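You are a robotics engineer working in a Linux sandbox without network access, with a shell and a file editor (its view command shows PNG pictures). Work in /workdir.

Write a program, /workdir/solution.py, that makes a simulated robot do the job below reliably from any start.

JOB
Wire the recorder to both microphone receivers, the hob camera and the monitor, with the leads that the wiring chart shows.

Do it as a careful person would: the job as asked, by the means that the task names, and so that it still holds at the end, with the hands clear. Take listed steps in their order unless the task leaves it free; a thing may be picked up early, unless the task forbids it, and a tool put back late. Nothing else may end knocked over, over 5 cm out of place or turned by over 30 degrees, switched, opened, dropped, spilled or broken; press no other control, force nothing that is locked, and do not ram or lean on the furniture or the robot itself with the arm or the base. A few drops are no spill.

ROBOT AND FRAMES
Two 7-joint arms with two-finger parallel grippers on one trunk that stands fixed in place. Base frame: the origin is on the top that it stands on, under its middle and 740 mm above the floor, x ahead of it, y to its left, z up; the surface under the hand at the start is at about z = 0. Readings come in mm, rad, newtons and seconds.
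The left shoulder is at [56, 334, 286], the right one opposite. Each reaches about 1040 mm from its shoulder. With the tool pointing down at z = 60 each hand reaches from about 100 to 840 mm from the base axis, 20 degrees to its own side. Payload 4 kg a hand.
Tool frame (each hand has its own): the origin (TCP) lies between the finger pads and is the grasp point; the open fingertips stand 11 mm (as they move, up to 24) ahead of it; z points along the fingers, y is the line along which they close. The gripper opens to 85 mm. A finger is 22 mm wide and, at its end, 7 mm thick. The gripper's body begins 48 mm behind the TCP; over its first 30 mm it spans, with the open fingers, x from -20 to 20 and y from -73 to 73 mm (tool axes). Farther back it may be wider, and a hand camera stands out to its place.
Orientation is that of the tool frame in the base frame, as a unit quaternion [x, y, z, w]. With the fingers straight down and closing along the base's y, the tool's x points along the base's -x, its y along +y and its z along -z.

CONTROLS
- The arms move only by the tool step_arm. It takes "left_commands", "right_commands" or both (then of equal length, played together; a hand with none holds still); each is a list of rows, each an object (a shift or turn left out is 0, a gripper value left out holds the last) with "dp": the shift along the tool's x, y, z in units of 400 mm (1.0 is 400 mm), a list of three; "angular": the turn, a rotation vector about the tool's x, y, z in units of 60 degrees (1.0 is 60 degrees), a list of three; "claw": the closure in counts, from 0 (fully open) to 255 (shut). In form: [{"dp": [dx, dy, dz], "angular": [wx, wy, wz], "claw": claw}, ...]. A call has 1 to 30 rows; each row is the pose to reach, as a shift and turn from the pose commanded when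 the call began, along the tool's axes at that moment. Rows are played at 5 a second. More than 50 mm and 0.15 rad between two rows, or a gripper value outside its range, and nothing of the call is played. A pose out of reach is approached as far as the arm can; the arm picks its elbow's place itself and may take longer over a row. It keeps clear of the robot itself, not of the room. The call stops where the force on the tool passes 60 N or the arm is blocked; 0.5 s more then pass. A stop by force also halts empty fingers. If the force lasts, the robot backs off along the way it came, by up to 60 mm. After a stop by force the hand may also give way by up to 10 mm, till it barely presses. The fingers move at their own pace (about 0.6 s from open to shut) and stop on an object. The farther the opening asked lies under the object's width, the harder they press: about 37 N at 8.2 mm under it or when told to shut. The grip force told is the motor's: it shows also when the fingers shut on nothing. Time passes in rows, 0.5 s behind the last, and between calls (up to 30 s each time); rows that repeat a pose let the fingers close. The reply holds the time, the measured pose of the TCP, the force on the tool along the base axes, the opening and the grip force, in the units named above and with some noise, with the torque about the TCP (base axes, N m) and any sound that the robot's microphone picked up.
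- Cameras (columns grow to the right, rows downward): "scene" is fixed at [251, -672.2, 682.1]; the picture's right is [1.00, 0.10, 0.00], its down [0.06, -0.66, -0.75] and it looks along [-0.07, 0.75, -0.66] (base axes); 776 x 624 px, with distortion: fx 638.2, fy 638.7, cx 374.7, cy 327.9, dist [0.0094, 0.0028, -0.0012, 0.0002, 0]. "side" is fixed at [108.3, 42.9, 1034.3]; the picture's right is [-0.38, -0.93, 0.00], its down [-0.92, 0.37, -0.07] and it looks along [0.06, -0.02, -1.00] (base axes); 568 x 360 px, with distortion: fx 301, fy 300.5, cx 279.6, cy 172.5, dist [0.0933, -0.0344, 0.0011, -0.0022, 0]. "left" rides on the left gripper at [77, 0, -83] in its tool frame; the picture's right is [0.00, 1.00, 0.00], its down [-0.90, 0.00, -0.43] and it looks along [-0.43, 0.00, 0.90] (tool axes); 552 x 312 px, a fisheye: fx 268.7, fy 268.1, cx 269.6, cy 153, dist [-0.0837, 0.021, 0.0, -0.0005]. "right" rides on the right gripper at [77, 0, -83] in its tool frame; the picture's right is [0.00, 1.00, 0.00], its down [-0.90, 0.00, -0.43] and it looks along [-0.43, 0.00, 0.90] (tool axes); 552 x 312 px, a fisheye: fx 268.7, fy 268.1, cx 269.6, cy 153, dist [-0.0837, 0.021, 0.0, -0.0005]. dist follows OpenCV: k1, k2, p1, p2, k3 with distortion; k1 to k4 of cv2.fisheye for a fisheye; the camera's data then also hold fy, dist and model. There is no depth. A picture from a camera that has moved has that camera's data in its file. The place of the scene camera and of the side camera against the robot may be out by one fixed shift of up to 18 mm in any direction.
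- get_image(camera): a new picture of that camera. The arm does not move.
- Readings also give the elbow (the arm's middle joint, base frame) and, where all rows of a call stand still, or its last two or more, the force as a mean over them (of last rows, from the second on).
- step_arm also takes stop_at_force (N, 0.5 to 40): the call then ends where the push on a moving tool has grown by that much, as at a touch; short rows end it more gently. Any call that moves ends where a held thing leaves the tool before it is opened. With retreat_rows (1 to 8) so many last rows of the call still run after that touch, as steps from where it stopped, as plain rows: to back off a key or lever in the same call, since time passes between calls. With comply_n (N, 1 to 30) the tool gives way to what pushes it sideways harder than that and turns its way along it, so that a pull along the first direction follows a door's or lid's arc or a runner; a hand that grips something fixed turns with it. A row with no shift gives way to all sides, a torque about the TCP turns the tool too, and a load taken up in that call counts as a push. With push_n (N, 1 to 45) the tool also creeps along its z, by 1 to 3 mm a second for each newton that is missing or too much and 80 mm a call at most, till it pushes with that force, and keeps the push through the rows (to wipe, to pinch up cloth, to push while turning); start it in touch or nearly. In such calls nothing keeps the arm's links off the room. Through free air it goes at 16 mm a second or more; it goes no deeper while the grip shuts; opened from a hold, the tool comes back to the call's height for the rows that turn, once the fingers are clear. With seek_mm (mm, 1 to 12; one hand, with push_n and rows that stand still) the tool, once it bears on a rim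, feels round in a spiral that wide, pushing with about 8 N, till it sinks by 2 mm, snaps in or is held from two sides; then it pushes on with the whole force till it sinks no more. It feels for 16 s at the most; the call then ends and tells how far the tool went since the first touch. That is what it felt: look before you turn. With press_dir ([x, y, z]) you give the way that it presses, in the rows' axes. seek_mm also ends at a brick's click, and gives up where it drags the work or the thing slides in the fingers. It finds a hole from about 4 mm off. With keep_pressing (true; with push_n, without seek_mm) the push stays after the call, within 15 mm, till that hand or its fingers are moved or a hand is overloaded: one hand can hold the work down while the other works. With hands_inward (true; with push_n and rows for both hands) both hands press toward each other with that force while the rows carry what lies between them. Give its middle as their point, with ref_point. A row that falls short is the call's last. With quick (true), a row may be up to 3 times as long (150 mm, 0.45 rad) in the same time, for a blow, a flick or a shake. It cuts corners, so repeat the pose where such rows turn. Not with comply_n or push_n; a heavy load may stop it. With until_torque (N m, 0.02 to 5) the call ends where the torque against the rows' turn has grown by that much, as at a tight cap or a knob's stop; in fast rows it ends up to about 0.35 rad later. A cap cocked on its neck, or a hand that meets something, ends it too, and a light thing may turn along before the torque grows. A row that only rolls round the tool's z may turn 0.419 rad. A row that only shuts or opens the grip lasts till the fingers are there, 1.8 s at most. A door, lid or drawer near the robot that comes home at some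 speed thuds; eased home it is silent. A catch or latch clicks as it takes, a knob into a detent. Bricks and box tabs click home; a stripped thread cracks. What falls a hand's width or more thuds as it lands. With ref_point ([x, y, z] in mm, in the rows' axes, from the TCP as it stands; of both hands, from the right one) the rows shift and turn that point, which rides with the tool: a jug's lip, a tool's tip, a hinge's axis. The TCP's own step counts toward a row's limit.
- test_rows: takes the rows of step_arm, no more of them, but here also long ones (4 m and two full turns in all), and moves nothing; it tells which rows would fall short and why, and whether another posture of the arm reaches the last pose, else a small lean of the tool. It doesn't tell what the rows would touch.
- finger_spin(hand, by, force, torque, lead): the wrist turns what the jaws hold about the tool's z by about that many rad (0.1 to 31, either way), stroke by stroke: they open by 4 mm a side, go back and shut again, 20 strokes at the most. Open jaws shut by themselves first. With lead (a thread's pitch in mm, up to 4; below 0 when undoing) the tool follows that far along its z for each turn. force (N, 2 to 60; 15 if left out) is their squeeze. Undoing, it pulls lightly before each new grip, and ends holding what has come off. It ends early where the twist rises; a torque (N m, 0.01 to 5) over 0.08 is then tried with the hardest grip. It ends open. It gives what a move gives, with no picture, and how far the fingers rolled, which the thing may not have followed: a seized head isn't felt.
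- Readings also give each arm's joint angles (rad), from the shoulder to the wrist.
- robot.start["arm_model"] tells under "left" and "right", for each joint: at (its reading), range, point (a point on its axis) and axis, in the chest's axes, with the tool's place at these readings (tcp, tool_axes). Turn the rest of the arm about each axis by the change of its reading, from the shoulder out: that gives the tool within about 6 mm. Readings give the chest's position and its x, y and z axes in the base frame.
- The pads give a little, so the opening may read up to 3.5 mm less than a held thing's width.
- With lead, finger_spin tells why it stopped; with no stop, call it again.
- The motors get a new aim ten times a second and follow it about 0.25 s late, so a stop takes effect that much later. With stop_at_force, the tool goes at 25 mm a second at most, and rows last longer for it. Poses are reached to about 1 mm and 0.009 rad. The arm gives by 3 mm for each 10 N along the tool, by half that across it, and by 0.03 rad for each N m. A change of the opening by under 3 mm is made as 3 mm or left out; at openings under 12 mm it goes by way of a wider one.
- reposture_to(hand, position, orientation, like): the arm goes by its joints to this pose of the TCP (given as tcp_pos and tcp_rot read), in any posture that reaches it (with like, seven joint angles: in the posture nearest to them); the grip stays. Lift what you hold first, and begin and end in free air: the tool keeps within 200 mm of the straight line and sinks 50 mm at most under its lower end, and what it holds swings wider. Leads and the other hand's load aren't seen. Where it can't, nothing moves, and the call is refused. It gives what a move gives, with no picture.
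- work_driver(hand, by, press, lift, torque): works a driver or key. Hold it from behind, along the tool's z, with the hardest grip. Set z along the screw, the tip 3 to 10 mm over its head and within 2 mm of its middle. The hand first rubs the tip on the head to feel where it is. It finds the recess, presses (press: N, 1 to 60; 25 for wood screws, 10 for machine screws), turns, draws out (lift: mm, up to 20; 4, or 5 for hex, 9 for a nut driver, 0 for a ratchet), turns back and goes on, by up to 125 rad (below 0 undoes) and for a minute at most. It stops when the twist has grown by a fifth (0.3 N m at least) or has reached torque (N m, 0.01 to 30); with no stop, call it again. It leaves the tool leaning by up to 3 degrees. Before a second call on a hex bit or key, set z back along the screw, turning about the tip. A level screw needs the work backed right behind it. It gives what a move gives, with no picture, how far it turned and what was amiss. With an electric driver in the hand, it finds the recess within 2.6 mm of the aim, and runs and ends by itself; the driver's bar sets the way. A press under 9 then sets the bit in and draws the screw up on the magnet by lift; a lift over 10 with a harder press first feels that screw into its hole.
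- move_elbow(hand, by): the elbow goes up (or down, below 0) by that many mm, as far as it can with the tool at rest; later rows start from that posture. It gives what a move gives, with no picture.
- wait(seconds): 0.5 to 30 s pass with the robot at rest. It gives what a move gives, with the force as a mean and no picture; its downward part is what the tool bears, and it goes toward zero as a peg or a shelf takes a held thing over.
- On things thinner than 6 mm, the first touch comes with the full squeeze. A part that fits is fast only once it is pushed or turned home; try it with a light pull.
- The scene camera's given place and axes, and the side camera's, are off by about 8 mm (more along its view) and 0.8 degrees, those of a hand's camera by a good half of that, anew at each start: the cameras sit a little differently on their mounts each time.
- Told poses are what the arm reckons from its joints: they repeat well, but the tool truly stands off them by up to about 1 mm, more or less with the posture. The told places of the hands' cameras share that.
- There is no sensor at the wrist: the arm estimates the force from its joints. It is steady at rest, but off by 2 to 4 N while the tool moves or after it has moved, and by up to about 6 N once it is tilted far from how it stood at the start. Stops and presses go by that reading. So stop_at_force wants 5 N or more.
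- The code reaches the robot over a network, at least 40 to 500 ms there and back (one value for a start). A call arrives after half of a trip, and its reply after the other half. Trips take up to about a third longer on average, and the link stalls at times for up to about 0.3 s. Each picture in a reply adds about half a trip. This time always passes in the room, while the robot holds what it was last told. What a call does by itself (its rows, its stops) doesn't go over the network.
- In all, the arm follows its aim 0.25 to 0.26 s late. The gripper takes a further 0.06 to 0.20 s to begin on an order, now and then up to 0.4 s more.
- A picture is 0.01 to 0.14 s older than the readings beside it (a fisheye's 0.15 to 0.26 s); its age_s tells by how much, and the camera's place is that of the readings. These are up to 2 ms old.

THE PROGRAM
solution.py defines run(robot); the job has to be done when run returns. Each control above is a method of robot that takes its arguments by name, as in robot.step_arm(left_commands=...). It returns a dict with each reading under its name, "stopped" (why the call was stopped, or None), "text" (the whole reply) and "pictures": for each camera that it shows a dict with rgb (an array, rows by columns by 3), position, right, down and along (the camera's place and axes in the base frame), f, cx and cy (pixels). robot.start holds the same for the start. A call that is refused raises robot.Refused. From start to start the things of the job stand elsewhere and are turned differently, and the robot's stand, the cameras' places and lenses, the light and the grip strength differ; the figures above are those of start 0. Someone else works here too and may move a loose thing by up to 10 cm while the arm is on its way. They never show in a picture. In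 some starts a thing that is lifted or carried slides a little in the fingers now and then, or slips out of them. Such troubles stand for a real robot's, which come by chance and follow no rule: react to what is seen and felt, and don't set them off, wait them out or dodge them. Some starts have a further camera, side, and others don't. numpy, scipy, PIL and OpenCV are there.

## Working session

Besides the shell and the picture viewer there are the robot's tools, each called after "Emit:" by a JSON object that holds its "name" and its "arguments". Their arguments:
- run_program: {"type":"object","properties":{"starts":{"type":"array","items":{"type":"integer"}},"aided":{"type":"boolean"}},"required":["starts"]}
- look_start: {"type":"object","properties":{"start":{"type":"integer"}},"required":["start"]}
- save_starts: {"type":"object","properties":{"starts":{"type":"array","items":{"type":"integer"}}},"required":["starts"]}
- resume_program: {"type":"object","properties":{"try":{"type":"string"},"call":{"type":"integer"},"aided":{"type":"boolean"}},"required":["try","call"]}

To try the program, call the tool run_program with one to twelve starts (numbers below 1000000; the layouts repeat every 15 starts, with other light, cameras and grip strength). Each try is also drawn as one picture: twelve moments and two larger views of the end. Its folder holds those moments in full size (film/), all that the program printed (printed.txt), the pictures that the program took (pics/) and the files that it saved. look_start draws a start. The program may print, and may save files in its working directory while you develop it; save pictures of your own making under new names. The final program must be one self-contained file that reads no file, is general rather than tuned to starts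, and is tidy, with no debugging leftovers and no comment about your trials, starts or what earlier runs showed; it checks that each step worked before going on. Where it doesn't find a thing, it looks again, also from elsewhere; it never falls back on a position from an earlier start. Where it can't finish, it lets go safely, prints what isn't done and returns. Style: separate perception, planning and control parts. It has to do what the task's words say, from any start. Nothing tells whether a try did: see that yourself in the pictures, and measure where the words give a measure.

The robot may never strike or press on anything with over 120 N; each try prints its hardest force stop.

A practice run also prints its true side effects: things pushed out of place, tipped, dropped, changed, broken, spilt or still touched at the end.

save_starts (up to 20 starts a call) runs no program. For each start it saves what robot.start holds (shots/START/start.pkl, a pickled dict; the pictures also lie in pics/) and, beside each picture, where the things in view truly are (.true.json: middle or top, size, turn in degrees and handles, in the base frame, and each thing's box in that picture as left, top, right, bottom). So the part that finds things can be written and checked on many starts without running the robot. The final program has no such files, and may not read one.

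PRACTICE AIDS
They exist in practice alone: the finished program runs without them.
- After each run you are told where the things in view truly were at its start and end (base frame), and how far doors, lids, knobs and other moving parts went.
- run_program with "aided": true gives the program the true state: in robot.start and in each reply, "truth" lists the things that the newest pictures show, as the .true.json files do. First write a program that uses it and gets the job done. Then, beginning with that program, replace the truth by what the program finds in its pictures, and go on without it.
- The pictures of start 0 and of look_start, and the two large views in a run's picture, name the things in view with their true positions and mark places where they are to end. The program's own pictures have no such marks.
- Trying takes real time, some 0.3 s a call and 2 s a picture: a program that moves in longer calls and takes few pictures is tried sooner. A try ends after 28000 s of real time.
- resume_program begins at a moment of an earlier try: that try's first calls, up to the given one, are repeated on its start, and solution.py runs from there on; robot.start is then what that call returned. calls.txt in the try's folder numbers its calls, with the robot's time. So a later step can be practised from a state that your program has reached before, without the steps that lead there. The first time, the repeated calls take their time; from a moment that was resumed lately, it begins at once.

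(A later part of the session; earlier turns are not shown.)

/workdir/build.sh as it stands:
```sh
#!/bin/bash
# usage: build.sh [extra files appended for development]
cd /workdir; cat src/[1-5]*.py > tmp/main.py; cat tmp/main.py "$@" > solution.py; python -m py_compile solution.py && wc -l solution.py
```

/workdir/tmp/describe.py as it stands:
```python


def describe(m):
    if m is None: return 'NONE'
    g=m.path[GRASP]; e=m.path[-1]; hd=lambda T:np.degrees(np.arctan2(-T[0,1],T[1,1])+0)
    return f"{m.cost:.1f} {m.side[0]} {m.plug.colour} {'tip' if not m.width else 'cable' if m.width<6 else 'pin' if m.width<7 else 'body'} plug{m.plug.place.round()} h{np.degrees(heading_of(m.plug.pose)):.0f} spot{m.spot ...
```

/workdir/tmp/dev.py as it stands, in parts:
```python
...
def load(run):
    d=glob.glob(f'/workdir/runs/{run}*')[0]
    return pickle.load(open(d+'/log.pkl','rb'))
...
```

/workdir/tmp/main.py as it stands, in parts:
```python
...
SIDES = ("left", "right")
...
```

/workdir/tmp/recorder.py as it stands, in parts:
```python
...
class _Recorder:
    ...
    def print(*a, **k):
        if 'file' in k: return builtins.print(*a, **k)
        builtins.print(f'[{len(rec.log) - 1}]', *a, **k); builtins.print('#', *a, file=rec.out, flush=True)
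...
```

```bash
cd /workdir; ./build.sh tmp/describe.py tmp/recorder.py; cat src/3a_arm.py; ls runs | tail -20
```

```text
1877 solution.py

# ======================================================================================
# Planning: the arms and the room
# ======================================================================================

FINGERTIP = 23.5        # ahead of the TCP, at the openings used here
FINGER_HALF = 11
TRAVEL_OPENING = 45
CAMERA_ON_TOOL = shift(77, 0, -83) @ turn("y", -rad(25.5)) @ turn("z", np.pi / 2)


# Balls that fill the hand, in the tool frame: x, y when shut, share of the opening added to y, z, radius.
FINGER_BALLS = [(sx * x, sy * y, sy * share, z, radius) for x, y, share, z, radius in (
    (7.5, 3.5, 0.5, 20, 3.6), (0, 3.5, 0.5, 20, 3.6), (7.5, 3.7, 0.5, 13, 3.8), (6.5, 5, 0.5, 4, 5), (5, 10, 0.5, -12, 9),
    (4, 21, 0.5, -27, 11), (5, 28, 0.5, -50, 12), (5, 44, 0.25, -72, 14), (0, 12, 0, -45, 20), (0, 15, 0, -80, 28))
    for sx in ((1, -1) if x else (1,)) for sy in (1, -1)]
WRIST_BALLS = [(0, 0, 0, -112, 40), (83, 0, 0, -97, 27), (52, 0, 0, -108, 18), (-42, 0, 0, -120, 20),
               *((62, y, 0, -160, 23) for y in (-28, 0, 28)), *((0, 0, 0, z, 47) for z in range(-150, -311, -40))]
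HAND_BALLS = np.array(FINGER_BALLS + WRIST_BALLS, float)
HAND_RADII = HAND_BALLS[:, 4]
TIPS = slice(0, 10)
BULK = slice(14, None)


def hand_balls(poses, opening):
    """The middles of the hand's balls at tool poses; the opening may differ from pose to pose."""
    spread = np.asarray(opening, float)[..., None, None] * HAND_BALLS[:, 2:3] * [0, 1, 0]
    return place(poses, HAND_BALLS[:, [0, 1, 3]] + spread)


class ArmModel:
    """Kinematics of one arm. Every method takes whole arrays of postures or poses."""
    LINK_RADIUS = 50

    def __init__(self, start, side):
        told = start["arm_model"][side]
        chest = np.array(start["chest position"], float)
        self.side = side
        self.limits = np.array(told["range"], float)
        self._set_axes(np.array(told["point"]) + chest, unit(np.array(told["axis"], float)))
        straight = self.links(-np.array(told["at"], float))
        self._set_axes(*self._joints(straight))
        self.tool = straight[-1] @ frame(told["tcp"] + chest, np.array(told["tool_axes"]).T)
        self.base, self.shoulder, self.elbow, self.wrist = self.points[[0, 1, 3, 5]]
        self.upper_arm = np.linalg.norm(self.elbow - self.shoulder)
        self.forearm = np.linalg.norm(self.wrist - self.elbow)
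        self.wrist_on_tool = place(inverse(self.tool), [self.wrist])

    def _set_axes(self, points, axes):
        self.points, self.axes = points, axes
        self.twists = np.zeros((7, 4, 4))
        self.twists[:, :3, :3] = np.cross(np.eye(3), axes[:, None])
        self.twists[:, :3, 3] = np.cross(points, axes)

    def _joints(self, links):
        return place(links, self.points[:, None])[..., 0, :], (links[..., :3, :3] @ self.axes[..., None])[..., 0]

    def links(self, postures):
        angles = postures[..., None, None]
        links = np.eye(4) + np.sin(angles) * self.twists + (1 - np.cos(angles)) * (self.twists @ self.twists)
        for joint in range(1, 7):
            links[..., joint, :, :] = links[..., joint - 1, :, :] @ links[..., joint, :, :]
        return links

    def pose(self, postures):
        return self.links(postures)[..., 6, :, :] @ self.tool

    def link_points(self, postures):
        """Points along the upper arm (the first seven) and the forearm."""
        joints = self._joints(self.links(postures))[0]
        return np.concatenate([np.linspace(joints[..., 1, :], joints[..., 3, :], 7, axis=-2),
                               np.linspace(joints[..., 3, :], joints[..., 5, :], 6, axis=-2)[..., 1:, :]], axis=-2)

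    def joint_margin(self, postures):
        """How far the nearest joint is from its limit; the elbow's bend can't be shared, so needs less."""
        room = np.minimum(postures - self.limits[:, 0], self.limits[:, 1] - postures)
        return (room + np.array([0, 0, 0, 0.13, 0, 0, 0])).min(axis=-1)

    def in_reach(self, poses):
        stretch = np.linalg.norm(place(poses, self.wrist_on_tool)[..., 0, :] - self.shoulder, axis=-1)
        return (stretch > 0.335 * (self.upper_arm + self.forearm)) & (stretch < 0.99 * (self.upper_arm + self.forearm))

    def settle(self, postures, poses, rounds=2):
        """The postures that reach the poses with the least joint motion, and whether they do."""
        for _ in range(rounds):
            links = self.links(postures)
            now = links[..., 6, :, :] @ self.tool
            points, axes = self._joints(links)
            error = np.concatenate([(poses[..., :3, 3] - now[..., :3, 3]) / 1000,
                                    np.cross(now[..., :3, :3], poses[..., :3, :3], axis=-2).sum(axis=-1) / 2], axis=-1)
            effect = np.concatenate([np.cross(axes, now[..., None, :3, 3] - points) / 1000, axes], axis=-1)
            pull = np.linalg.solve(np.swapaxes(effect, -1, -2) @ effect + 1e-5 * np.eye(6), error[..., None])
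            step = (effect @ pull)[..., 0]
            postures = postures + np.clip(step, -0.5, 0.5)
        return postures, np.abs(step).max(axis=-1) < 0.08

    def follow(self, postures, paths):
        """The postures along paths (n, m, 4, 4) as the arm would take them, and whether it gets through."""
        steps, sound = [], True
        for index in range(paths.shape[1]):
            postures, reached = self.settle(postures, paths[:, index])
            steps.append(postures)
            sound = sound & reached
        return np.stack(steps, axis=1), sound

    def postures_for(self, poses, swivels):
        """All postures for poses (n, 4, 4) with the elbow swivelled from its highest place.

        Gives the number of the pose, the swivel and the posture for each one that is in range.
        """
        index, swivel, shoulder_way, wrist_way = grid(np.arange(len(poses)), swivels, (1, -1), (1, -1))
        poses = poses[index]
        reach = place(poses, self.wrist_on_tool)[:, 0] - self.shoulder
        stretch = np.linalg.norm(reach, axis=1, keepdims=True)
        along = reach / stretch
        across = unit(np.cross([0, 0, 1], along))
        outward = np.cos(swivel)[:, None] * np.cross(along, across) + np.sin(swivel)[:, None] * across
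        cosine = np.clip((self.upper_arm ** 2 + stretch ** 2 - self.forearm ** 2)
                         / (2 * self.upper_arm * stretch), -1, 0.999)
        upper = cosine * along + np.sqrt(1 - cosine ** 2) * outward
        fore = unit(reach - self.upper_arm * upper)
        hinge = unit(np.cross(upper, fore))
        upper_axes, fore_axes = (np.stack([np.cross(hinge, link), hinge, link], axis=-1) for link in (upper, fore))
        hand_axes = np.swapaxes(fore_axes, 1, 2) @ poses[:, :3, :3] @ self.tool[:3, :3].T
        bend = np.arccos((upper * fore).sum(axis=1))
        angles = np.column_stack([*self._zyz(upper_axes, shoulder_way), bend, *self._zyz(hand_axes, wrist_way)])
        postures, sound = self.settle(angles * np.sign(self.axes.sum(axis=1)), poses, rounds=4)
        postures = wrap(postures)
        sound &= self.joint_margin(postures) > 0.15
        return index[sound], swivel[sound], postures[sound]

    @staticmethod
    def _zyz(axes, way):
        return (np.arctan2(way * axes[:, 1, 2], way * axes[:, 0, 2]), way * np.arccos(np.clip(axes[:, 2, 2], -1, 1)),
                np.arctan2(way * axes[:, 2, 1], -way * axes[:, 2, 0]))


def block(x, y, top, half_x=0.0, half_y=0.0, radius=0.0, heading=0.0, bottom=-1000.0):
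    """An upright obstacle: a rectangle grown by a radius, between two heights."""
    return x, y, top, half_x, half_y, radius, heading, bottom


def block_at(pose, start, end, half_width, top, **more):
    """A block that reaches from start to end along the x axis of a pose."""
    x, y, _ = place(pose, [[(start + end) / 2, 0, 0]])[0]
    return block(x, y, top, (end - start) / 2, half_width, heading=heading_of(pose), **more)


def gap(blocks, centres, radii, most=60.0):
    """The least distance of a set of balls (..., n, 3) from the blocks, counted up to most."""
    least = np.full(centres.shape[:-1], most)
    radii = np.broadcast_to(radii, least.shape)
    x, y, z = np.moveaxis(centres, -1, 0)
    underside = z - radii - most
    for middle_x, middle_y, top, half_x, half_y, radius, heading, bottom in blocks:
        near = underside < top
        dx, dy, height = x[near] - middle_x, y[near] - middle_y, z[near]
        cos, sin = np.cos(heading), np.sin(heading)
        out_x, out_y = np.abs(cos * dx + sin * dy) - half_x, np.abs(cos * dy - sin * dx) - half_y
        beside = np.maximum(np.hypot(np.maximum(out_x, 0), np.maximum(out_y, 0)) - radius, 0)
        over = np.maximum(np.maximum(height - top, bottom - height), 0)
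        least[near] = np.minimum(least[near], np.hypot(beside, over) - radii[near])
    return least.min(axis=-1)


class Room:
    """What stands fixed round the work: the robot's own mast and arms, the fixed cameras, the devices, the chart."""
    MAST = [block(0, 0, 47, radius=52), block(-23, 0, 115, 93, 30, bottom=86)] + [
        block(-0.2 * max(top - 150, 0), 0, top, radius=32 if top > 100 else 22, bottom=top - 100)
        for top in range(100, 1101, 100)]

    def __init__(self, arms, cameras):
        self.arms = arms
        self.fittings = self.MAST + [block(x, y, z + 70, radius=70, bottom=z - 70) for x, y, z in cameras]
        self.devices = [block(640, 0, 180, 350, 2000), block(760, 0, 370, 230, 2000)]
        self.margins = []

    def set_devices(self, sockets):
        """Puts the devices where their sockets were found; all round them counts as occupied."""
        poses = {name: socket.pose for name, socket in sockets.items()}
        poses["recorder"] = blend(poses["MIC 1"], poses["MON"], 0.5)
        self.devices = [block_at(poses[name], *box) for name, boxes in DEVICE_BOXES.items() for box in boxes]
        self.devices += [block_at(poses["recorder"], 140, 900, 2000, 200), block_at(poses["recorder"], 210, 900, 2000, 370)]
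        sideways = [socket.pose[1, 3] for socket in sockets.values()]
        self.margins = [block(0, max(sideways) + 1230, 130, 2000, 1000), block(0, min(sideways) - 1230, 130, 2000, 1000)]

    @staticmethod
    def column(arm):
        x, y, _ = arm.base
        return [block(x, y, 220, radius=50), block(x, y, 350, radius=62, bottom=220)]

    def parked(self, side):
        """The upper arm stands upright over its column while an arm is parked."""
        x, y, _ = self.arms[side].base
        return [block(x, y, 780, radius=70, bottom=350)]

    def fixed(self):
        return self.fittings + self.devices + self.margins + [part for arm in self.arms.values() for part in self.column(arm)]

    def arm_blocks(self, side, posture):
        """An arm that stands still, as an obstacle to the other."""
        arm = self.arms[side]
        points = np.concatenate([arm.link_points(posture), place(arm.pose(posture), shift(z=[-230, -150, -70, -20])[:, :3, 3])])
        radii = [55] * (len(points) - 4) + [80] * 4
        return [block(x, y, z + r, radius=r, bottom=z - r) for (x, y, z), r in zip(points, radii)]

    def link_gap(self, side, postures, others):
        """How far the arm's links keep from the room, from other blocks, and from its own hand and column."""
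        arm = self.arms[side]
        points = arm.link_points(postures)
        foreign = self.fittings + self.devices + self.margins + others + self.column(self.arms[opposite(side)])
        hand = hand_balls(arm.pose(postures), TRAVEL_OPENING)[..., len(FINGER_BALLS) - 8:, None, :]
        own = np.linalg.norm(hand - points[..., None, :5, :], axis=-1).min(axis=-1) - HAND_RADII[len(FINGER_BALLS) - 8:]
        return np.minimum.reduce([gap(foreign, points, arm.LINK_RADIUS), own.min(axis=-1) - arm.LINK_RADIUS,
                                  gap(self.column(arm), points[..., 6:, :], arm.LINK_RADIUS),
                                  points[..., 2].min(axis=-1) - 150])


def opposite(side):
    return SIDES[1 - SIDES.index(side)]


class Router:
    """Finds postures for the empty hand and ways between them, well above the things on the table."""
    FLOOR = 62
    CLEARANCE = 12

    def __init__(self, room):
        self.room = room
        self.random = np.random.default_rng(0)

    def clearance(self, side, postures, others):
        hand = hand_balls(self.room.arms[side].pose(postures), TRAVEL_OPENING)
        return np.minimum.reduce([gap(self.room.fixed() + others, hand, HAND_RADII),
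                                  (hand[..., 2] - HAND_RADII).min(axis=-1) - self.FLOOR + self.CLEARANCE,
                                  self.room.link_gap(side, postures, others)])

    def best_posture(self, side, now, poses, costs, others):
        """The cheapest free posture for any of the poses, with its cost; the way there counts too."""
        arm = self.room.arms[side]
        reachable = arm.in_reach(poses)
        index, swivel, postures = arm.postures_for(poses[reachable], rad([0, -25, 25, -50, 50]))
        costs = costs[reachable][index] + 0.5 * np.abs(swivel) + travel_cost(now, postures)
        for chunk in np.array_split(np.argsort(costs), len(costs) // 100 + 1):
            free = chunk[self.clearance(side, postures[chunk], others) > 2 * self.CLEARANCE]
            if len(free):
                return costs[free[0]], postures[free[0]]
        return np.inf, None

    def route(self, side, start, goal, others):
        """Postures to pass through, on straight lines in joint space, ending with the goal."""
        limits = self.room.arms[side].limits
        at_ends = self.clearance(side, np.array([start, goal]), others)

        def is_free(first, second):
            way = np.linspace(first, second, int(np.abs(second - first).max() / 0.03) + 2)
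            from_ends = np.abs(way[:, None] - [start, goal]).max(axis=2)
            needed = np.minimum((at_ends - 1 + 20 * from_ends).min(axis=1), 2 * self.CLEARANCE)
            return (self.clearance(side, way, others) > needed).all()

        if is_free(start, goal):
            return [goal]
        for spread in (0.25, 0.5, 0.9, 1.4):
            nodes = start + self.random.uniform(-0.2, 1.2, (400, 1)).clip(0, 1) * (goal - start)
            nodes = np.clip(nodes + self.random.normal(0, spread, nodes.shape), limits[:, 0] + 0.1, limits[:, 1] - 0.1)
            nodes = np.vstack([start, goal, nodes[self.clearance(side, nodes, others) > 3 * self.CLEARANCE][:120]])
            way = self._search(nodes, is_free)
            if way:
                return way
        raise Setback(f"no free way for the {side} arm")

    @staticmethod
    def _search(nodes, is_free):
        """The shortest free way from node 0 to node 1; an edge is checked only once it is on a shortest way."""
        lengths = np.linalg.norm(nodes[:, None] - nodes, axis=2) ** 1.3 + 0.6
        checked = set()
        for _ in range(250):
            previous = csgraph.dijkstra(lengths, indices=0, return_predecessors=True)[1]
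            way = [1]
            while way[0] > 0:
                way.insert(0, previous[way[0]])
            if way[0] < 0:
                return None
            for edge in zip(way, way[1:]):
                if edge not in checked and not is_free(*nodes[list(edge)]):
                    lengths[edge] = lengths[edge[::-1]] = np.inf
                    break
                checked.add(edge)
            else:
                return list(nodes[way[1:]])
        return None


def travel_cost(now, postures):
    return 0.25 * np.abs(postures - now).max(axis=-1) + 0.05 * np.abs(postures - now).sum(axis=-1)

006_start7
007_start2
008_start9
010_start4
011_start1
012_start0
012_start5
013_start10
013_start12
013_start14
013_start2
013_start4
013_start6
014_start0
015_start0
016_start0
017_start0
018_start0
019_start15
019_start3
```

Emit:
{"name": "run_program", "arguments": {"starts": [1,2,5,9]}}

```text
start 1: the program ran to its end; ended at 18 s after 11 calls; force stops 0; side effects: none; picture: runs/020_start1/film.png
truly, at the start (base frame, mm): blue lead middle [258.0, 286.0, 3.0]; blue jack plug middle [299.0, 133.0, 8.0], turned -174.0 degrees; blue jack plug middle [251.0, 128.0, 8.0], turned -174.0 degrees; red lead middle [166.0, 311.0, 3.0]; red jack plug middle [142.0, 155.0, 8.0], turned 163.0 degrees; red jack plug middle [96.0, 169.0, 8.0], turned 163.0 degrees; yellow lead middle [242.0, -130.0, 3.0]; yellow video plug middle [223.0, 16.0, 6.0], turned 17.0 degrees; yellow video plug middle [177.0, 2.0, 6.0], turned 17.0 degrees; green lead middle [204.0, -311.0, 3.0]; green video plug middle [152.0, -173.0, 6.0], turned 30.0 degrees; green video plug middle [111.0, -197.0, 6.0], turned 30.0 degrees; wiring chart middle [632.0,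 -51.0, 178.0], turned -89.0 degrees
truly, at the end (base frame, mm): blue lead middle [258.0, 286.0, 3.0]; blue jack plug middle [299.0, 133.0, 8.0], turned -174.0 degrees; blue jack plug middle [251.0, 128.0, 8.0], turned -174.0 degrees; red lead middle [166.0, 311.0, 3.0]; red jack plug middle [142.0, 155.0, 8.0], turned 163.0 degrees; red jack plug middle [96.0, 169.0, 8.0], turned 163.0 degrees; yellow lead middle [242.0, -130.0, 3.0]; yellow video plug middle [223.0, 16.0, 6.0], turned 17.0 degrees; yellow video plug middle [177.0, 2.0, 6.0], turned 17.0 degrees; green lead middle [204.0, -311.0, 3.0]; green video plug middle [152.0, -173.0, 6.0], turned 30.0 degrees; green video plug middle [111.0, -197.0, 6.0], turned 30.0 degrees; wiring chart middle [632.0, -51.0, 178.0], turned -89.0 degrees; press handle middle [380.0, 710.0, 12.0], turned -90.0 degrees; press spindle middle [380.0, 870.0, 56.0], turned -90.0 degrees
[11] Stopped: no place to park the right arm.
[11] The right arm stays where it is: no place to park the right arm.
[11] Not done: no plug is home in CHEF, MIC 1, HOST, MIC 2, CAMERA, CAM, MONITOR, MON.

start 2: the program ran to its end; ended at 623 s after 308 calls; force stops 0; side effects: none; picture: runs/020_start2/film.png
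truly, at the start (base frame, mm): blue lead middle [246.0, 285.0, 3.0]; blue jack plug middle [282.0, 131.0, 8.0], turned -176.0 degrees; blue jack plug middle [234.0, 128.0, 8.0], turned -176.0 degrees; red lead middle [103.0, 135.0, 3.0]; red jack plug middle [142.0, -17.0, 8.0], turned -174.0 degrees; red jack plug middle [95.0, -22.0, 8.0], turned -174.0 degrees; yellow lead middle [265.0, -191.0, 3.0]; yellow video plug middle [242.0, -44.0, 6.0], turned 25.0 degrees; yellow video plug middle [199.0, -64.0, 6.0], turned 25.0 degrees; green lead middle [175.0, -243.0, 3.0]; green video plug middle [124.0, -105.0, 6.0], turned 30.0 degrees; green video plug middle [82.0, -129.0, 6.0], turned 30.0 degrees; wiring chart middle [607.0, 3.0, 178.0], turned -85.0 degrees
truly, at the end (base frame, mm): blue lead middle [183.0, 194.0, 19.0]; blue jack plug middle [313.0, 345.0, 42.0], turned -90.0 degrees; blue jack plug middle [313.0, 39.0, 42.0], turned -90.0 degrees; red lead middle [173.0, 155.0, 21.0]; red jack plug middle [313.0, 87.0, 42.0], turned -90.0 degrees; red jack plug middle [313.0, 225.0, 42.0], turned -90.0 degrees; yellow lead middle [229.0, -195.0, 27.0]; yellow video plug middle [302.0, -9.0, 42.0], turned -90.0 degrees; yellow video plug middle [303.0, -310.0, 42.0], turned -90.0 degrees; green lead middle [161.0, -123.0, 20.0]; green video plug middle [303.0, -185.0, 42.0], turned -90.0 degrees; green video plug middle [302.0, -57.0, 42.0], turned -90.0 degrees
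671602
[132]    touch [-15.8  -0.1  -0.2]
[133]    push [ 9.   0.1 -2. ] True
[138]    inspect MIC 1 -0.831972017103169
[141] plan 7.4 r red cable plug[ 94. -18.] h-80 spot[77. 78.] hand-77 tilt0 open20 -> [127. 165.] h-77
[146]   -> 6.8 r red cable plug[ 94. -18.] h-80 spot[77. 78.] hand-77 tilt0 open20 -> [127. 165.] h-77
[161] plan 1.5 r red body plug[131.  66.] h-78 spot[131.  69.] hand-78 tilt10 open28 -> CHEF h0
[166]   -> 0.9 r red body plug[133.  63.] h-78 spot[132.  67.] hand-78 tilt10 open28 -> CHEF h0
[175]    in hand 0.9251569832748032
[176]    touch [-13.    0.   -1.5]
[177]    push [10.1  0.4 -2.2] True
[183]    inspect CHEF -1.094970443422028
[187] plan 1.7 r yellow body plug[243. -45.] h115 spot[245. -48.] hand-65 tilt-5 open34 -> CAM h-180
[191]   -> 1.5 r yellow body plug[244. -46.] h114 spot[245. -50.] hand-66 tilt-5 open34 -> CAM h-180
[200]    in hand -0.8526125869634029
[201]    touch [-9.4 -0.4 -0.7]
[202]    seek [-1.2 -0.2 -0.9] 1.2 True
[210]    inspect CAM -0.08117738784130779
[213] plan 3.3 l yellow body plug[179. -25.] h92 spot[179. -29.] hand92 tilt5 open34 -> CAMERA h0
[225]   -> 1.2 l yellow body plug[179. -25.] h92 spot[179. -29.] hand92 tilt5 open34 -> CAMERA h0
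[234]    in hand 3.4503578523290344
[235]    touch [-6.5 -1.1 -0.7]
[236]    seek [ 0.1 -1.8 -0.8] 2.4 True
[241]    inspect CAMERA -0.41391771243399944
[244] plan 1.3 l green body plug[ 124. -106.] h120 spot[ 126. -109.] hand120 tilt10 open34 -> MON h0
[249]   -> 0.7 l green body plug[ 123. -104.] h120 spot[ 125. -107.] hand120 tilt10 open34 -> MONITOR h0
[258]    in hand 0.6710002952718241
[259]    touch [-4.2 -0.7 -1. ]
[260]    seek [ 3.  -1.  -0.7] 2.0 True
[265]    inspect MONITOR -0.18120154827721535
[268] plan 1.8 l green body plug[  90. -136.] h97 spot[  90. -140.] hand97 tilt0 open34 -> MON h0
[274]   -> 1.2 l green body plug[  89. -134.] h97 spot[  89. -138.] hand97 tilt0 open34 -> MON h0
[283]    in hand 2.5311818459480833
[284]    touch [-5.9 -0.2 -1. ]
[285]    seek [-4.   0.3 -2. ] 1.7 False
[286]    push [ 9.1  0.  -0.5] True
[291]    inspect MON -0.2931353571172508
[295]    inspect CAMERA -0.437407259787733
[295]    inspect MONITOR -0.5438686489650308
[299]    inspect MON -0.4803503655134591
[299]    inspect CAM -0.5373366214529369
[299]    inspect MIC 2 -1.0261204184547523
[299]    inspect MIC 1 -1.6635746800611741
[305]    inspect CHEF -1.0655133193719166
[305]    inspect HOST -0.7006946959567131
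[308] All four leads are plugged in at both ends.

start 5: the program ran to its end; ended at 807 s after 360 calls; force stops 0; side effects: none; picture: runs/020_start5/film.png
truly, at the start (base frame, mm): blue lead middle [294.0, 595.0, 3.0]; blue jack plug middle [293.0, 435.0, 8.0], turned 154.0 degrees; blue jack plug middle [250.0, 456.0, 8.0], turned 154.0 degrees; red lead middle [61.0, 622.0, 3.0]; red jack plug middle [134.0, 482.0, 8.0], turned -161.0 degrees; red jack plug middle [89.0, 467.0, 8.0], turned -161.0 degrees; yellow lead middle [220.0, 170.0, 3.0]; yellow video plug middle [230.0, 317.0, 6.0], turned 6.0 degrees; yellow video plug middle [182.0, 312.0, 6.0], turned 6.0 degrees; green lead middle [117.0, 90.0, 3.0]; green video plug middle [120.0, 237.0, 6.0], turned 9.0 degrees; green video plug middle [72.0, 230.0, 6.0], turned 9.0 degrees; wiring chart middle [605.0, 251.0, 178.0], turned -72.0 degrees
truly, at the end (base frame, mm): blue lead middle [210.0, 491.0, 24.0]; blue jack plug middle [313.0, 339.0, 42.0], turned -90.0 degrees; blue jack plug middle [313.0, 645.0, 42.0], turned -90.0 degrees; red lead middle [171.0, 456.0, 22.0]; red jack plug middle [313.0, 387.0, 42.0], turned -90.0 degrees; red jack plug middle [313.0, 525.0, 42.0], turned -90.0 degrees; yellow lead middle [223.0, 110.0, 28.0]; yellow video plug middle [302.0, 290.0, 42.0], turned -89.0 degrees; yellow video plug middle [302.0, -10.0, 43.0], turned -90.0 degrees; green lead middle [161.0, 176.0, 21.0]; green video plug middle [302.0, 115.0, 42.0], turned -90.0 degrees; green video plug middle [302.0, 243.0, 42.0], turned -90.0 degrees
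 push [ 8.9  0.1 -1.1] True
[176]    inspect CHEF -1.1201179302387914
[180] plan 7.1 l red body plug[141. 471.] h-111 spot[141. 470.] hand-111 tilt30 open28 -> [163. 561.] h-111
[185]   -> 7.2 l red body plug[137. 468.] h-102 spot[136. 465.] hand-102 tilt40 open28 -> [122. 580.] h-102
[201] plan 3.8 l red body plug[100. 553.] h-164 spot[103. 554.] hand-164 tilt10 open28 -> MIC 1 h-0
[208]   -> 2.9 l red body plug[ 97. 554.] h-164 spot[100. 555.] hand-164 tilt10 open28 -> MIC 1 h-0
[218]    in hand 2.056354439098243
[219]    touch [-26.6  -0.5   0. ]
[220]    seek [ 3.2  0.7 -0.5] 1.9 True
[225]    inspect MIC 1 -0.7285671797201303
[229] plan 3.1 r yellow body plug[231. 316.] h96 spot[231. 312.] hand-84 tilt-10 open34 -> CAM h180
[236]   -> 1.4 r yellow body plug[229. 316.] h96 spot[230. 312.] hand-84 tilt-10 open34 -> CAM h180
[245]    in hand -0.6233832257035488
[246]    touch [-6.9  0.4 -1. ]
[247]    seek [-5.1  0.6 -0.5] 2.4 False
[248]    push [10.6  0.7 -2.4] True
[257]    inspect CAM 0.25610457253571894
[264] plan 5.7 r yellow body plug[180. 328.] h74 spot[179. 331.] hand89 tilt30 open41 -> CAMERA h-0
[273]   -> 3.5 r yellow body plug[180. 330.] h74 spot[179. 333.] hand89 tilt30 open41 -> CAMERA h-0
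[282]    in hand 2.503200437587452
[283]    touch [-5.2  0.7 -0.6]
[284]    seek [ 1.9  0.5 -0.3] 1.1 True
[289]    inspect CAMERA -0.499351083417821
[294] plan 1.8 r green body plug[120. 236.] h99 spot[121. 234.] hand99 tilt15 open34 -> MONITOR h-0
[298]   -> 0.9 r green body plug[119. 239.] h99 spot[120. 236.] hand99 tilt15 open34 -> MONITOR h-0
[307]    in hand 0.5290966970265458
[308]    touch [-4.2  0.2 -0.8]
[309]    seek [-2.8  1.4  0.2] 2.2 False
[310]    push [10.3  1.9 -1.6] True
[317]    inspect MONITOR -0.19823981058510753
[321] plan 2.4 r green body plug[ 73. 229.] h98 spot[ 73. 226.] hand98 tilt15 open34 -> MON h-0
[325]   -> 1.4 r green body plug[ 72. 232.] h97 spot[ 73. 229.] hand97 tilt15 open34 -> MON h-0
[334]    in hand 0.8198436932009372
[335]    touch [-6.6 -0.5 -0.9]
[336]    seek [ 1.6  0.9 -0.8] 0.8 True
[341]    inspect MON -0.23228723830487752
[345]    inspect CAMERA -0.1107384803401601
[345]    inspect MONITOR -0.07725082952055118
[350]    inspect MON -0.03255064715267508
[350]    inspect CAM 0.430242142781708
[350]    inspect MIC 2 -0.06543729327847814
[350]    inspect MIC 1 -0.5257525901822078
[358]    inspect CHEF -1.269204863010998
[358]    inspect HOST -1.1346581289594155
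[360] All four leads are plugged in at both ends.

start 9: the program ran to its end; ended at 15 s after 10 calls; force stops 0; side effects: none; picture: runs/020_start9/film.png
truly, at the start (base frame, mm): blue lead middle [292.0, 335.0, 3.0]; blue jack plug middle [271.0, 176.0, 8.0], turned 149.0 degrees; blue jack plug middle [229.0, 201.0, 8.0], turned 149.0 degrees; red lead middle [23.0, 187.0, 3.0]; red jack plug middle [138.0, 79.0, 8.0], turned -142.0 degrees; red jack plug middle [100.0, 49.0, 8.0], turned -142.0 degrees; yellow lead middle [274.0, -301.0, 3.0]; yellow video plug middle [307.0, -157.0, 6.0], turned -4.0 degrees; yellow video plug middle [259.0, -154.0, 6.0], turned -4.0 degrees; green lead middle [224.0, -174.0, 3.0]; green video plug middle [225.0, -23.0, 6.0], turned 25.0 degrees; green video plug middle [181.0, -44.0, 6.0], turned 25.0 degrees; wiring chart middle [622.0, 41.0, 178.0], turned -87.0 degrees
truly, at the end (base frame, mm): blue lead middle [292.0, 335.0, 3.0]; blue jack plug middle [271.0, 176.0, 8.0], turned 149.0 degrees; blue jack plug middle [229.0, 201.0, 8.0], turned 149.0 degrees; red lead middle [23.0, 187.0, 3.0]; red jack plug middle [138.0, 79.0, 8.0], turned -142.0 degrees; red jack plug middle [100.0, 49.0, 8.0], turned -142.0 degrees; yellow lead middle [274.0, -301.0, 3.0]; yellow video plug middle [307.0, -157.0, 6.0], turned -4.0 degrees; yellow video plug middle [259.0, -154.0, 6.0], turned -4.0 degrees; green lead middle [224.0, -174.0, 3.0]; green video plug middle [225.0, -23.0, 6.0], turned 25.0 degrees; green video plug middle [181.0, -44.0, 6.0], turned 25.0 degrees; press handle middle [380.0, 710.0, 12.0], turned -90.0 degrees; press spindle middle [380.0, 870.0, 56.0], turned -90.0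 degrees
[10] Stopped: no place to park the right arm.
[10] The right arm stays where it is: no place to park the right arm.
[10] Not done: no plug is home in CHEF, MIC 1, HOST, MIC 2, CAMERA, CAM, MONITOR, MON.
```

```bash
cd /workdir/tmp; cat > t11.py <<'E'
from dev import *
for st in range(35):
    s=pickle.load(open(f'/workdir/shots/{st}/start.pkl','rb'))
    print(st,{k:np.round(v['position']) for k,v in s['pictures'].items() if k not in SIDES}, np.round(s['left_tcp_pos']),np.round(s['right_tcp_pos']))
E
python t11.py; cat ../runs/020_start1/trace.txt
```

```text
0 {'scene': array([ 251., -672.,  682.]), 'side': array([ 108.,   43., 1034.])} [397. 231. 340.] [ 418. -191.  376.]
1 {'scene': array([-197.,  498.,  762.]), 'side': array([ 140., -682.,  671.])} [398. 230. 294.] [ 430. -161.  344.]
2 {'scene': array([213., 711., 679.]), 'side': array([  79.,  115., 1028.])} [424. 178. 328.] [ 442. -129.  280.]
3 {'scene': array([206., 706., 761.]), 'side': array([-249., -482.,  762.])} [404. 220. 367.] [ 446. -114.  284.]
4 {'scene': array([-402., -541.,  449.]), 'side': array([ 120.,   -1., 1050.])} [330. 180. 376.] [ 494. -227.  302.]
5 {'scene': array([-231., 1008.,  527.]), 'side': array([-1034.,  1175.,   810.])} [446. 486. 374.] [373.  52. 326.]
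6 {'scene': array([-138., 1095.,  332.]), 'side': array([ -71., -347.,  673.])} [447. 629. 313.] [372.  54. 334.]
7 {'scene': array([-429.,  518.,  473.]), 'side': array([ 124., -189., 1019.])} [425. 175. 310.] [ 445. -116.  313.]
8 {'scene': array([-445., 1309.,  380.]), 'side': array([-143., -253.,  692.])} [ 62. 676. 362.] [374.  35. 322.]
9 {'scene': array([ 155., -697.,  646.]), 'side': array([ 114.,  -85., 1030.])} [423. 180. 336.] [ 419. -191.  350.]
10 {'scene': array([ 280., -561.,  808.]), 'side': array([  80.,  222., 1007.])} [416. 197. 372.] [ 361. -105.  359.]
11 {'scene': array([-106., -420.,  515.]), 'side': array([ 277.,  102., 1020.])} [394. 465. 343.] [452.  83. 317.]
12 {'scene': array([-174., -360.,  855.]), 'side': array([ -68.,   28., 1360.])} [401. 226. 288.] [ 440. -135.  286.]
13 {'scene': array([ 141., -737.,  526.]), 'side': array([ -43., -211.,  954.])} [402. 223. 327.] [ 505. -199.  280.]
14 {'scene': array([-174.,  424.,  826.]), 'side': array([  10., -232.,  974.])} [460. 289. 335.] [ 431. -160.  322.]
15 {'scene': array([-190., -370.,  837.]), 'side': array([-29., 186., 990.])} [416. 196. 353.] [ 446. -112.  290.]
16 {'scene': array([-143.,  625., 1164.]), 'side': array([  52.,  -50., 1026.])} [470. 272. 321.] [ 448. -105.  300.]
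17 {'scene': array([-223.,  360.,  844.]), 'side': array([-160.,  -39., 1336.])} [469. 274. 357.] [ 432. -158.  320.]
18 {'scene': array([-238., -319.,  880.]), 'side': array([-879., -788., 1105.])} [422. 183. 306.] [ 430. -162.  339.]
19 {'scene': array([-104.,  408.,  896.]), 'side': array([ 134., -779.,  512.])} [462. 287. 334.] [ 501. -211.  288.]
20 {'scene': array([ 136., -562.,  326.]), 'side': array([-336.,  998.,  325.])} [401. 553. 355.] [376.   2. 322.]
21 {'scene': array([ 20., 935., 766.]), 'side': array([-192.,  183., 1334.])} [422. 599. 333.] [376.   6. 330.]
22 {'scene': array([-230.,  403.,  863.]), 'side': array([-142.,    7., 1381.])} [537. 327. 275.] [ 439. -137.  339.]
23 {'scene': array([-173.,  943.,  622.]), 'side': array([-198., -209.,  726.])} [414. 456. 343.] [377.   4. 374.]
24 {'scene': array([ 103., -779.,  463.]), 'side': array([  28.,   66., 1021.])} [413. 201. 355.] [ 431. -160.  289.]
25 {'scene': array([-900.,  983.,  834.]), 'side': array([ 110.,  -45., 1035.])} [485. 245. 282.] [ 422. -183.  363.]
26 {'scene': array([-208., 1045.,  395.]), 'side': array([449., 163., 998.])} [394. 556. 350.] [451.  91. 279.]
27 {'scene': array([-686., -696.,  568.]), 'side': array([ 110., -780.,  465.])} [418. 190. 321.] [ 446. -113.  302.]
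28 {'scene': array([ 278., -693.,  596.]), 'side': array([  53.,   37., 1006.])} [411. 208. 309.] [ 433. -156.  311.]
29 {'scene': array([-199., -378.,  819.]), 'side': array([-266.,  480.,  717.])} [395. 236. 365.] [ 425. -173.  302.]
30 {'scene': array([-264., -398.,  766.]), 'side': array([ 119., -787.,  442.])} [400. 227. 365.] [ 433. -155.  326.]
31 {'scene': array([ -829., -1138.,   580.]), 'side': array([ -29.,    5., 1009.])} [428. 169. 323.] [ 445. -113.  291.]
32 {'scene': array([204., 639., 769.]), 'side': array([   4., -110., 1010.])} [424. 179. 379.] [ 447. -110.  282.]
33 {'scene': array([-479., -475.,  434.]), 'side': array([  45.,   -8., 1068.])} [490. 238. 282.] [ 495. -226.  306.]
34 {'scene': array([  70., -811.,  384.]), 'side': array([  52.,  -17., 1040.])} [424. 177. 375.] [ 434. -153.  318.]
1 step_a l 1.4   [380.0, 229.8, 400.0] [2.3, -0.5, -0.4] 85.1  
2 step_a l 2.9   [380.0, 229.8, 400.0] [2.2, -0.6, -0.7] 45.1  
3 step_a r 4.2   [380.0, -160.6, 400.1] [2.1, 0.3, -0.5] 85.1  
4 step_a r 5.6   [380.0, -160.5, 400.0] [2.0, 0.4, -0.5] 45.1  
5 repost l 7.9   [389.8, 394.6, 397.0] [1.1, -3.3, 0.0] 45.1  
6 repost l 10.2   [321.1, 550.6, 396.1] [1.0, -1.6, 0.2] 45.1  
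7 repost l 12.4   [179.5, 660.4, 399.9] [2.0, -1.6, 0.5] 45.1  
8 repost r 14.5   [298.7, -131.7, 313.9] [2.7, 0.6, -1.1] 45.1  
9 repost r 16.6   [229.6, -169.8, 228.6] [1.4, 1.6, -0.6] 45.1  
10 wait r 17.8   [229.7, -169.6, 228.6] [1.4, 1.6, -0.7] 45.1  
11 get_im r        
# Stopped: no place to park the right arm.
# The right arm stays where it is: no place to park the right arm.
# Not done: no plug is home in CHEF, MIC 1, HOST, MIC 2, CAMERA, CAM, MONITOR, MON.
```

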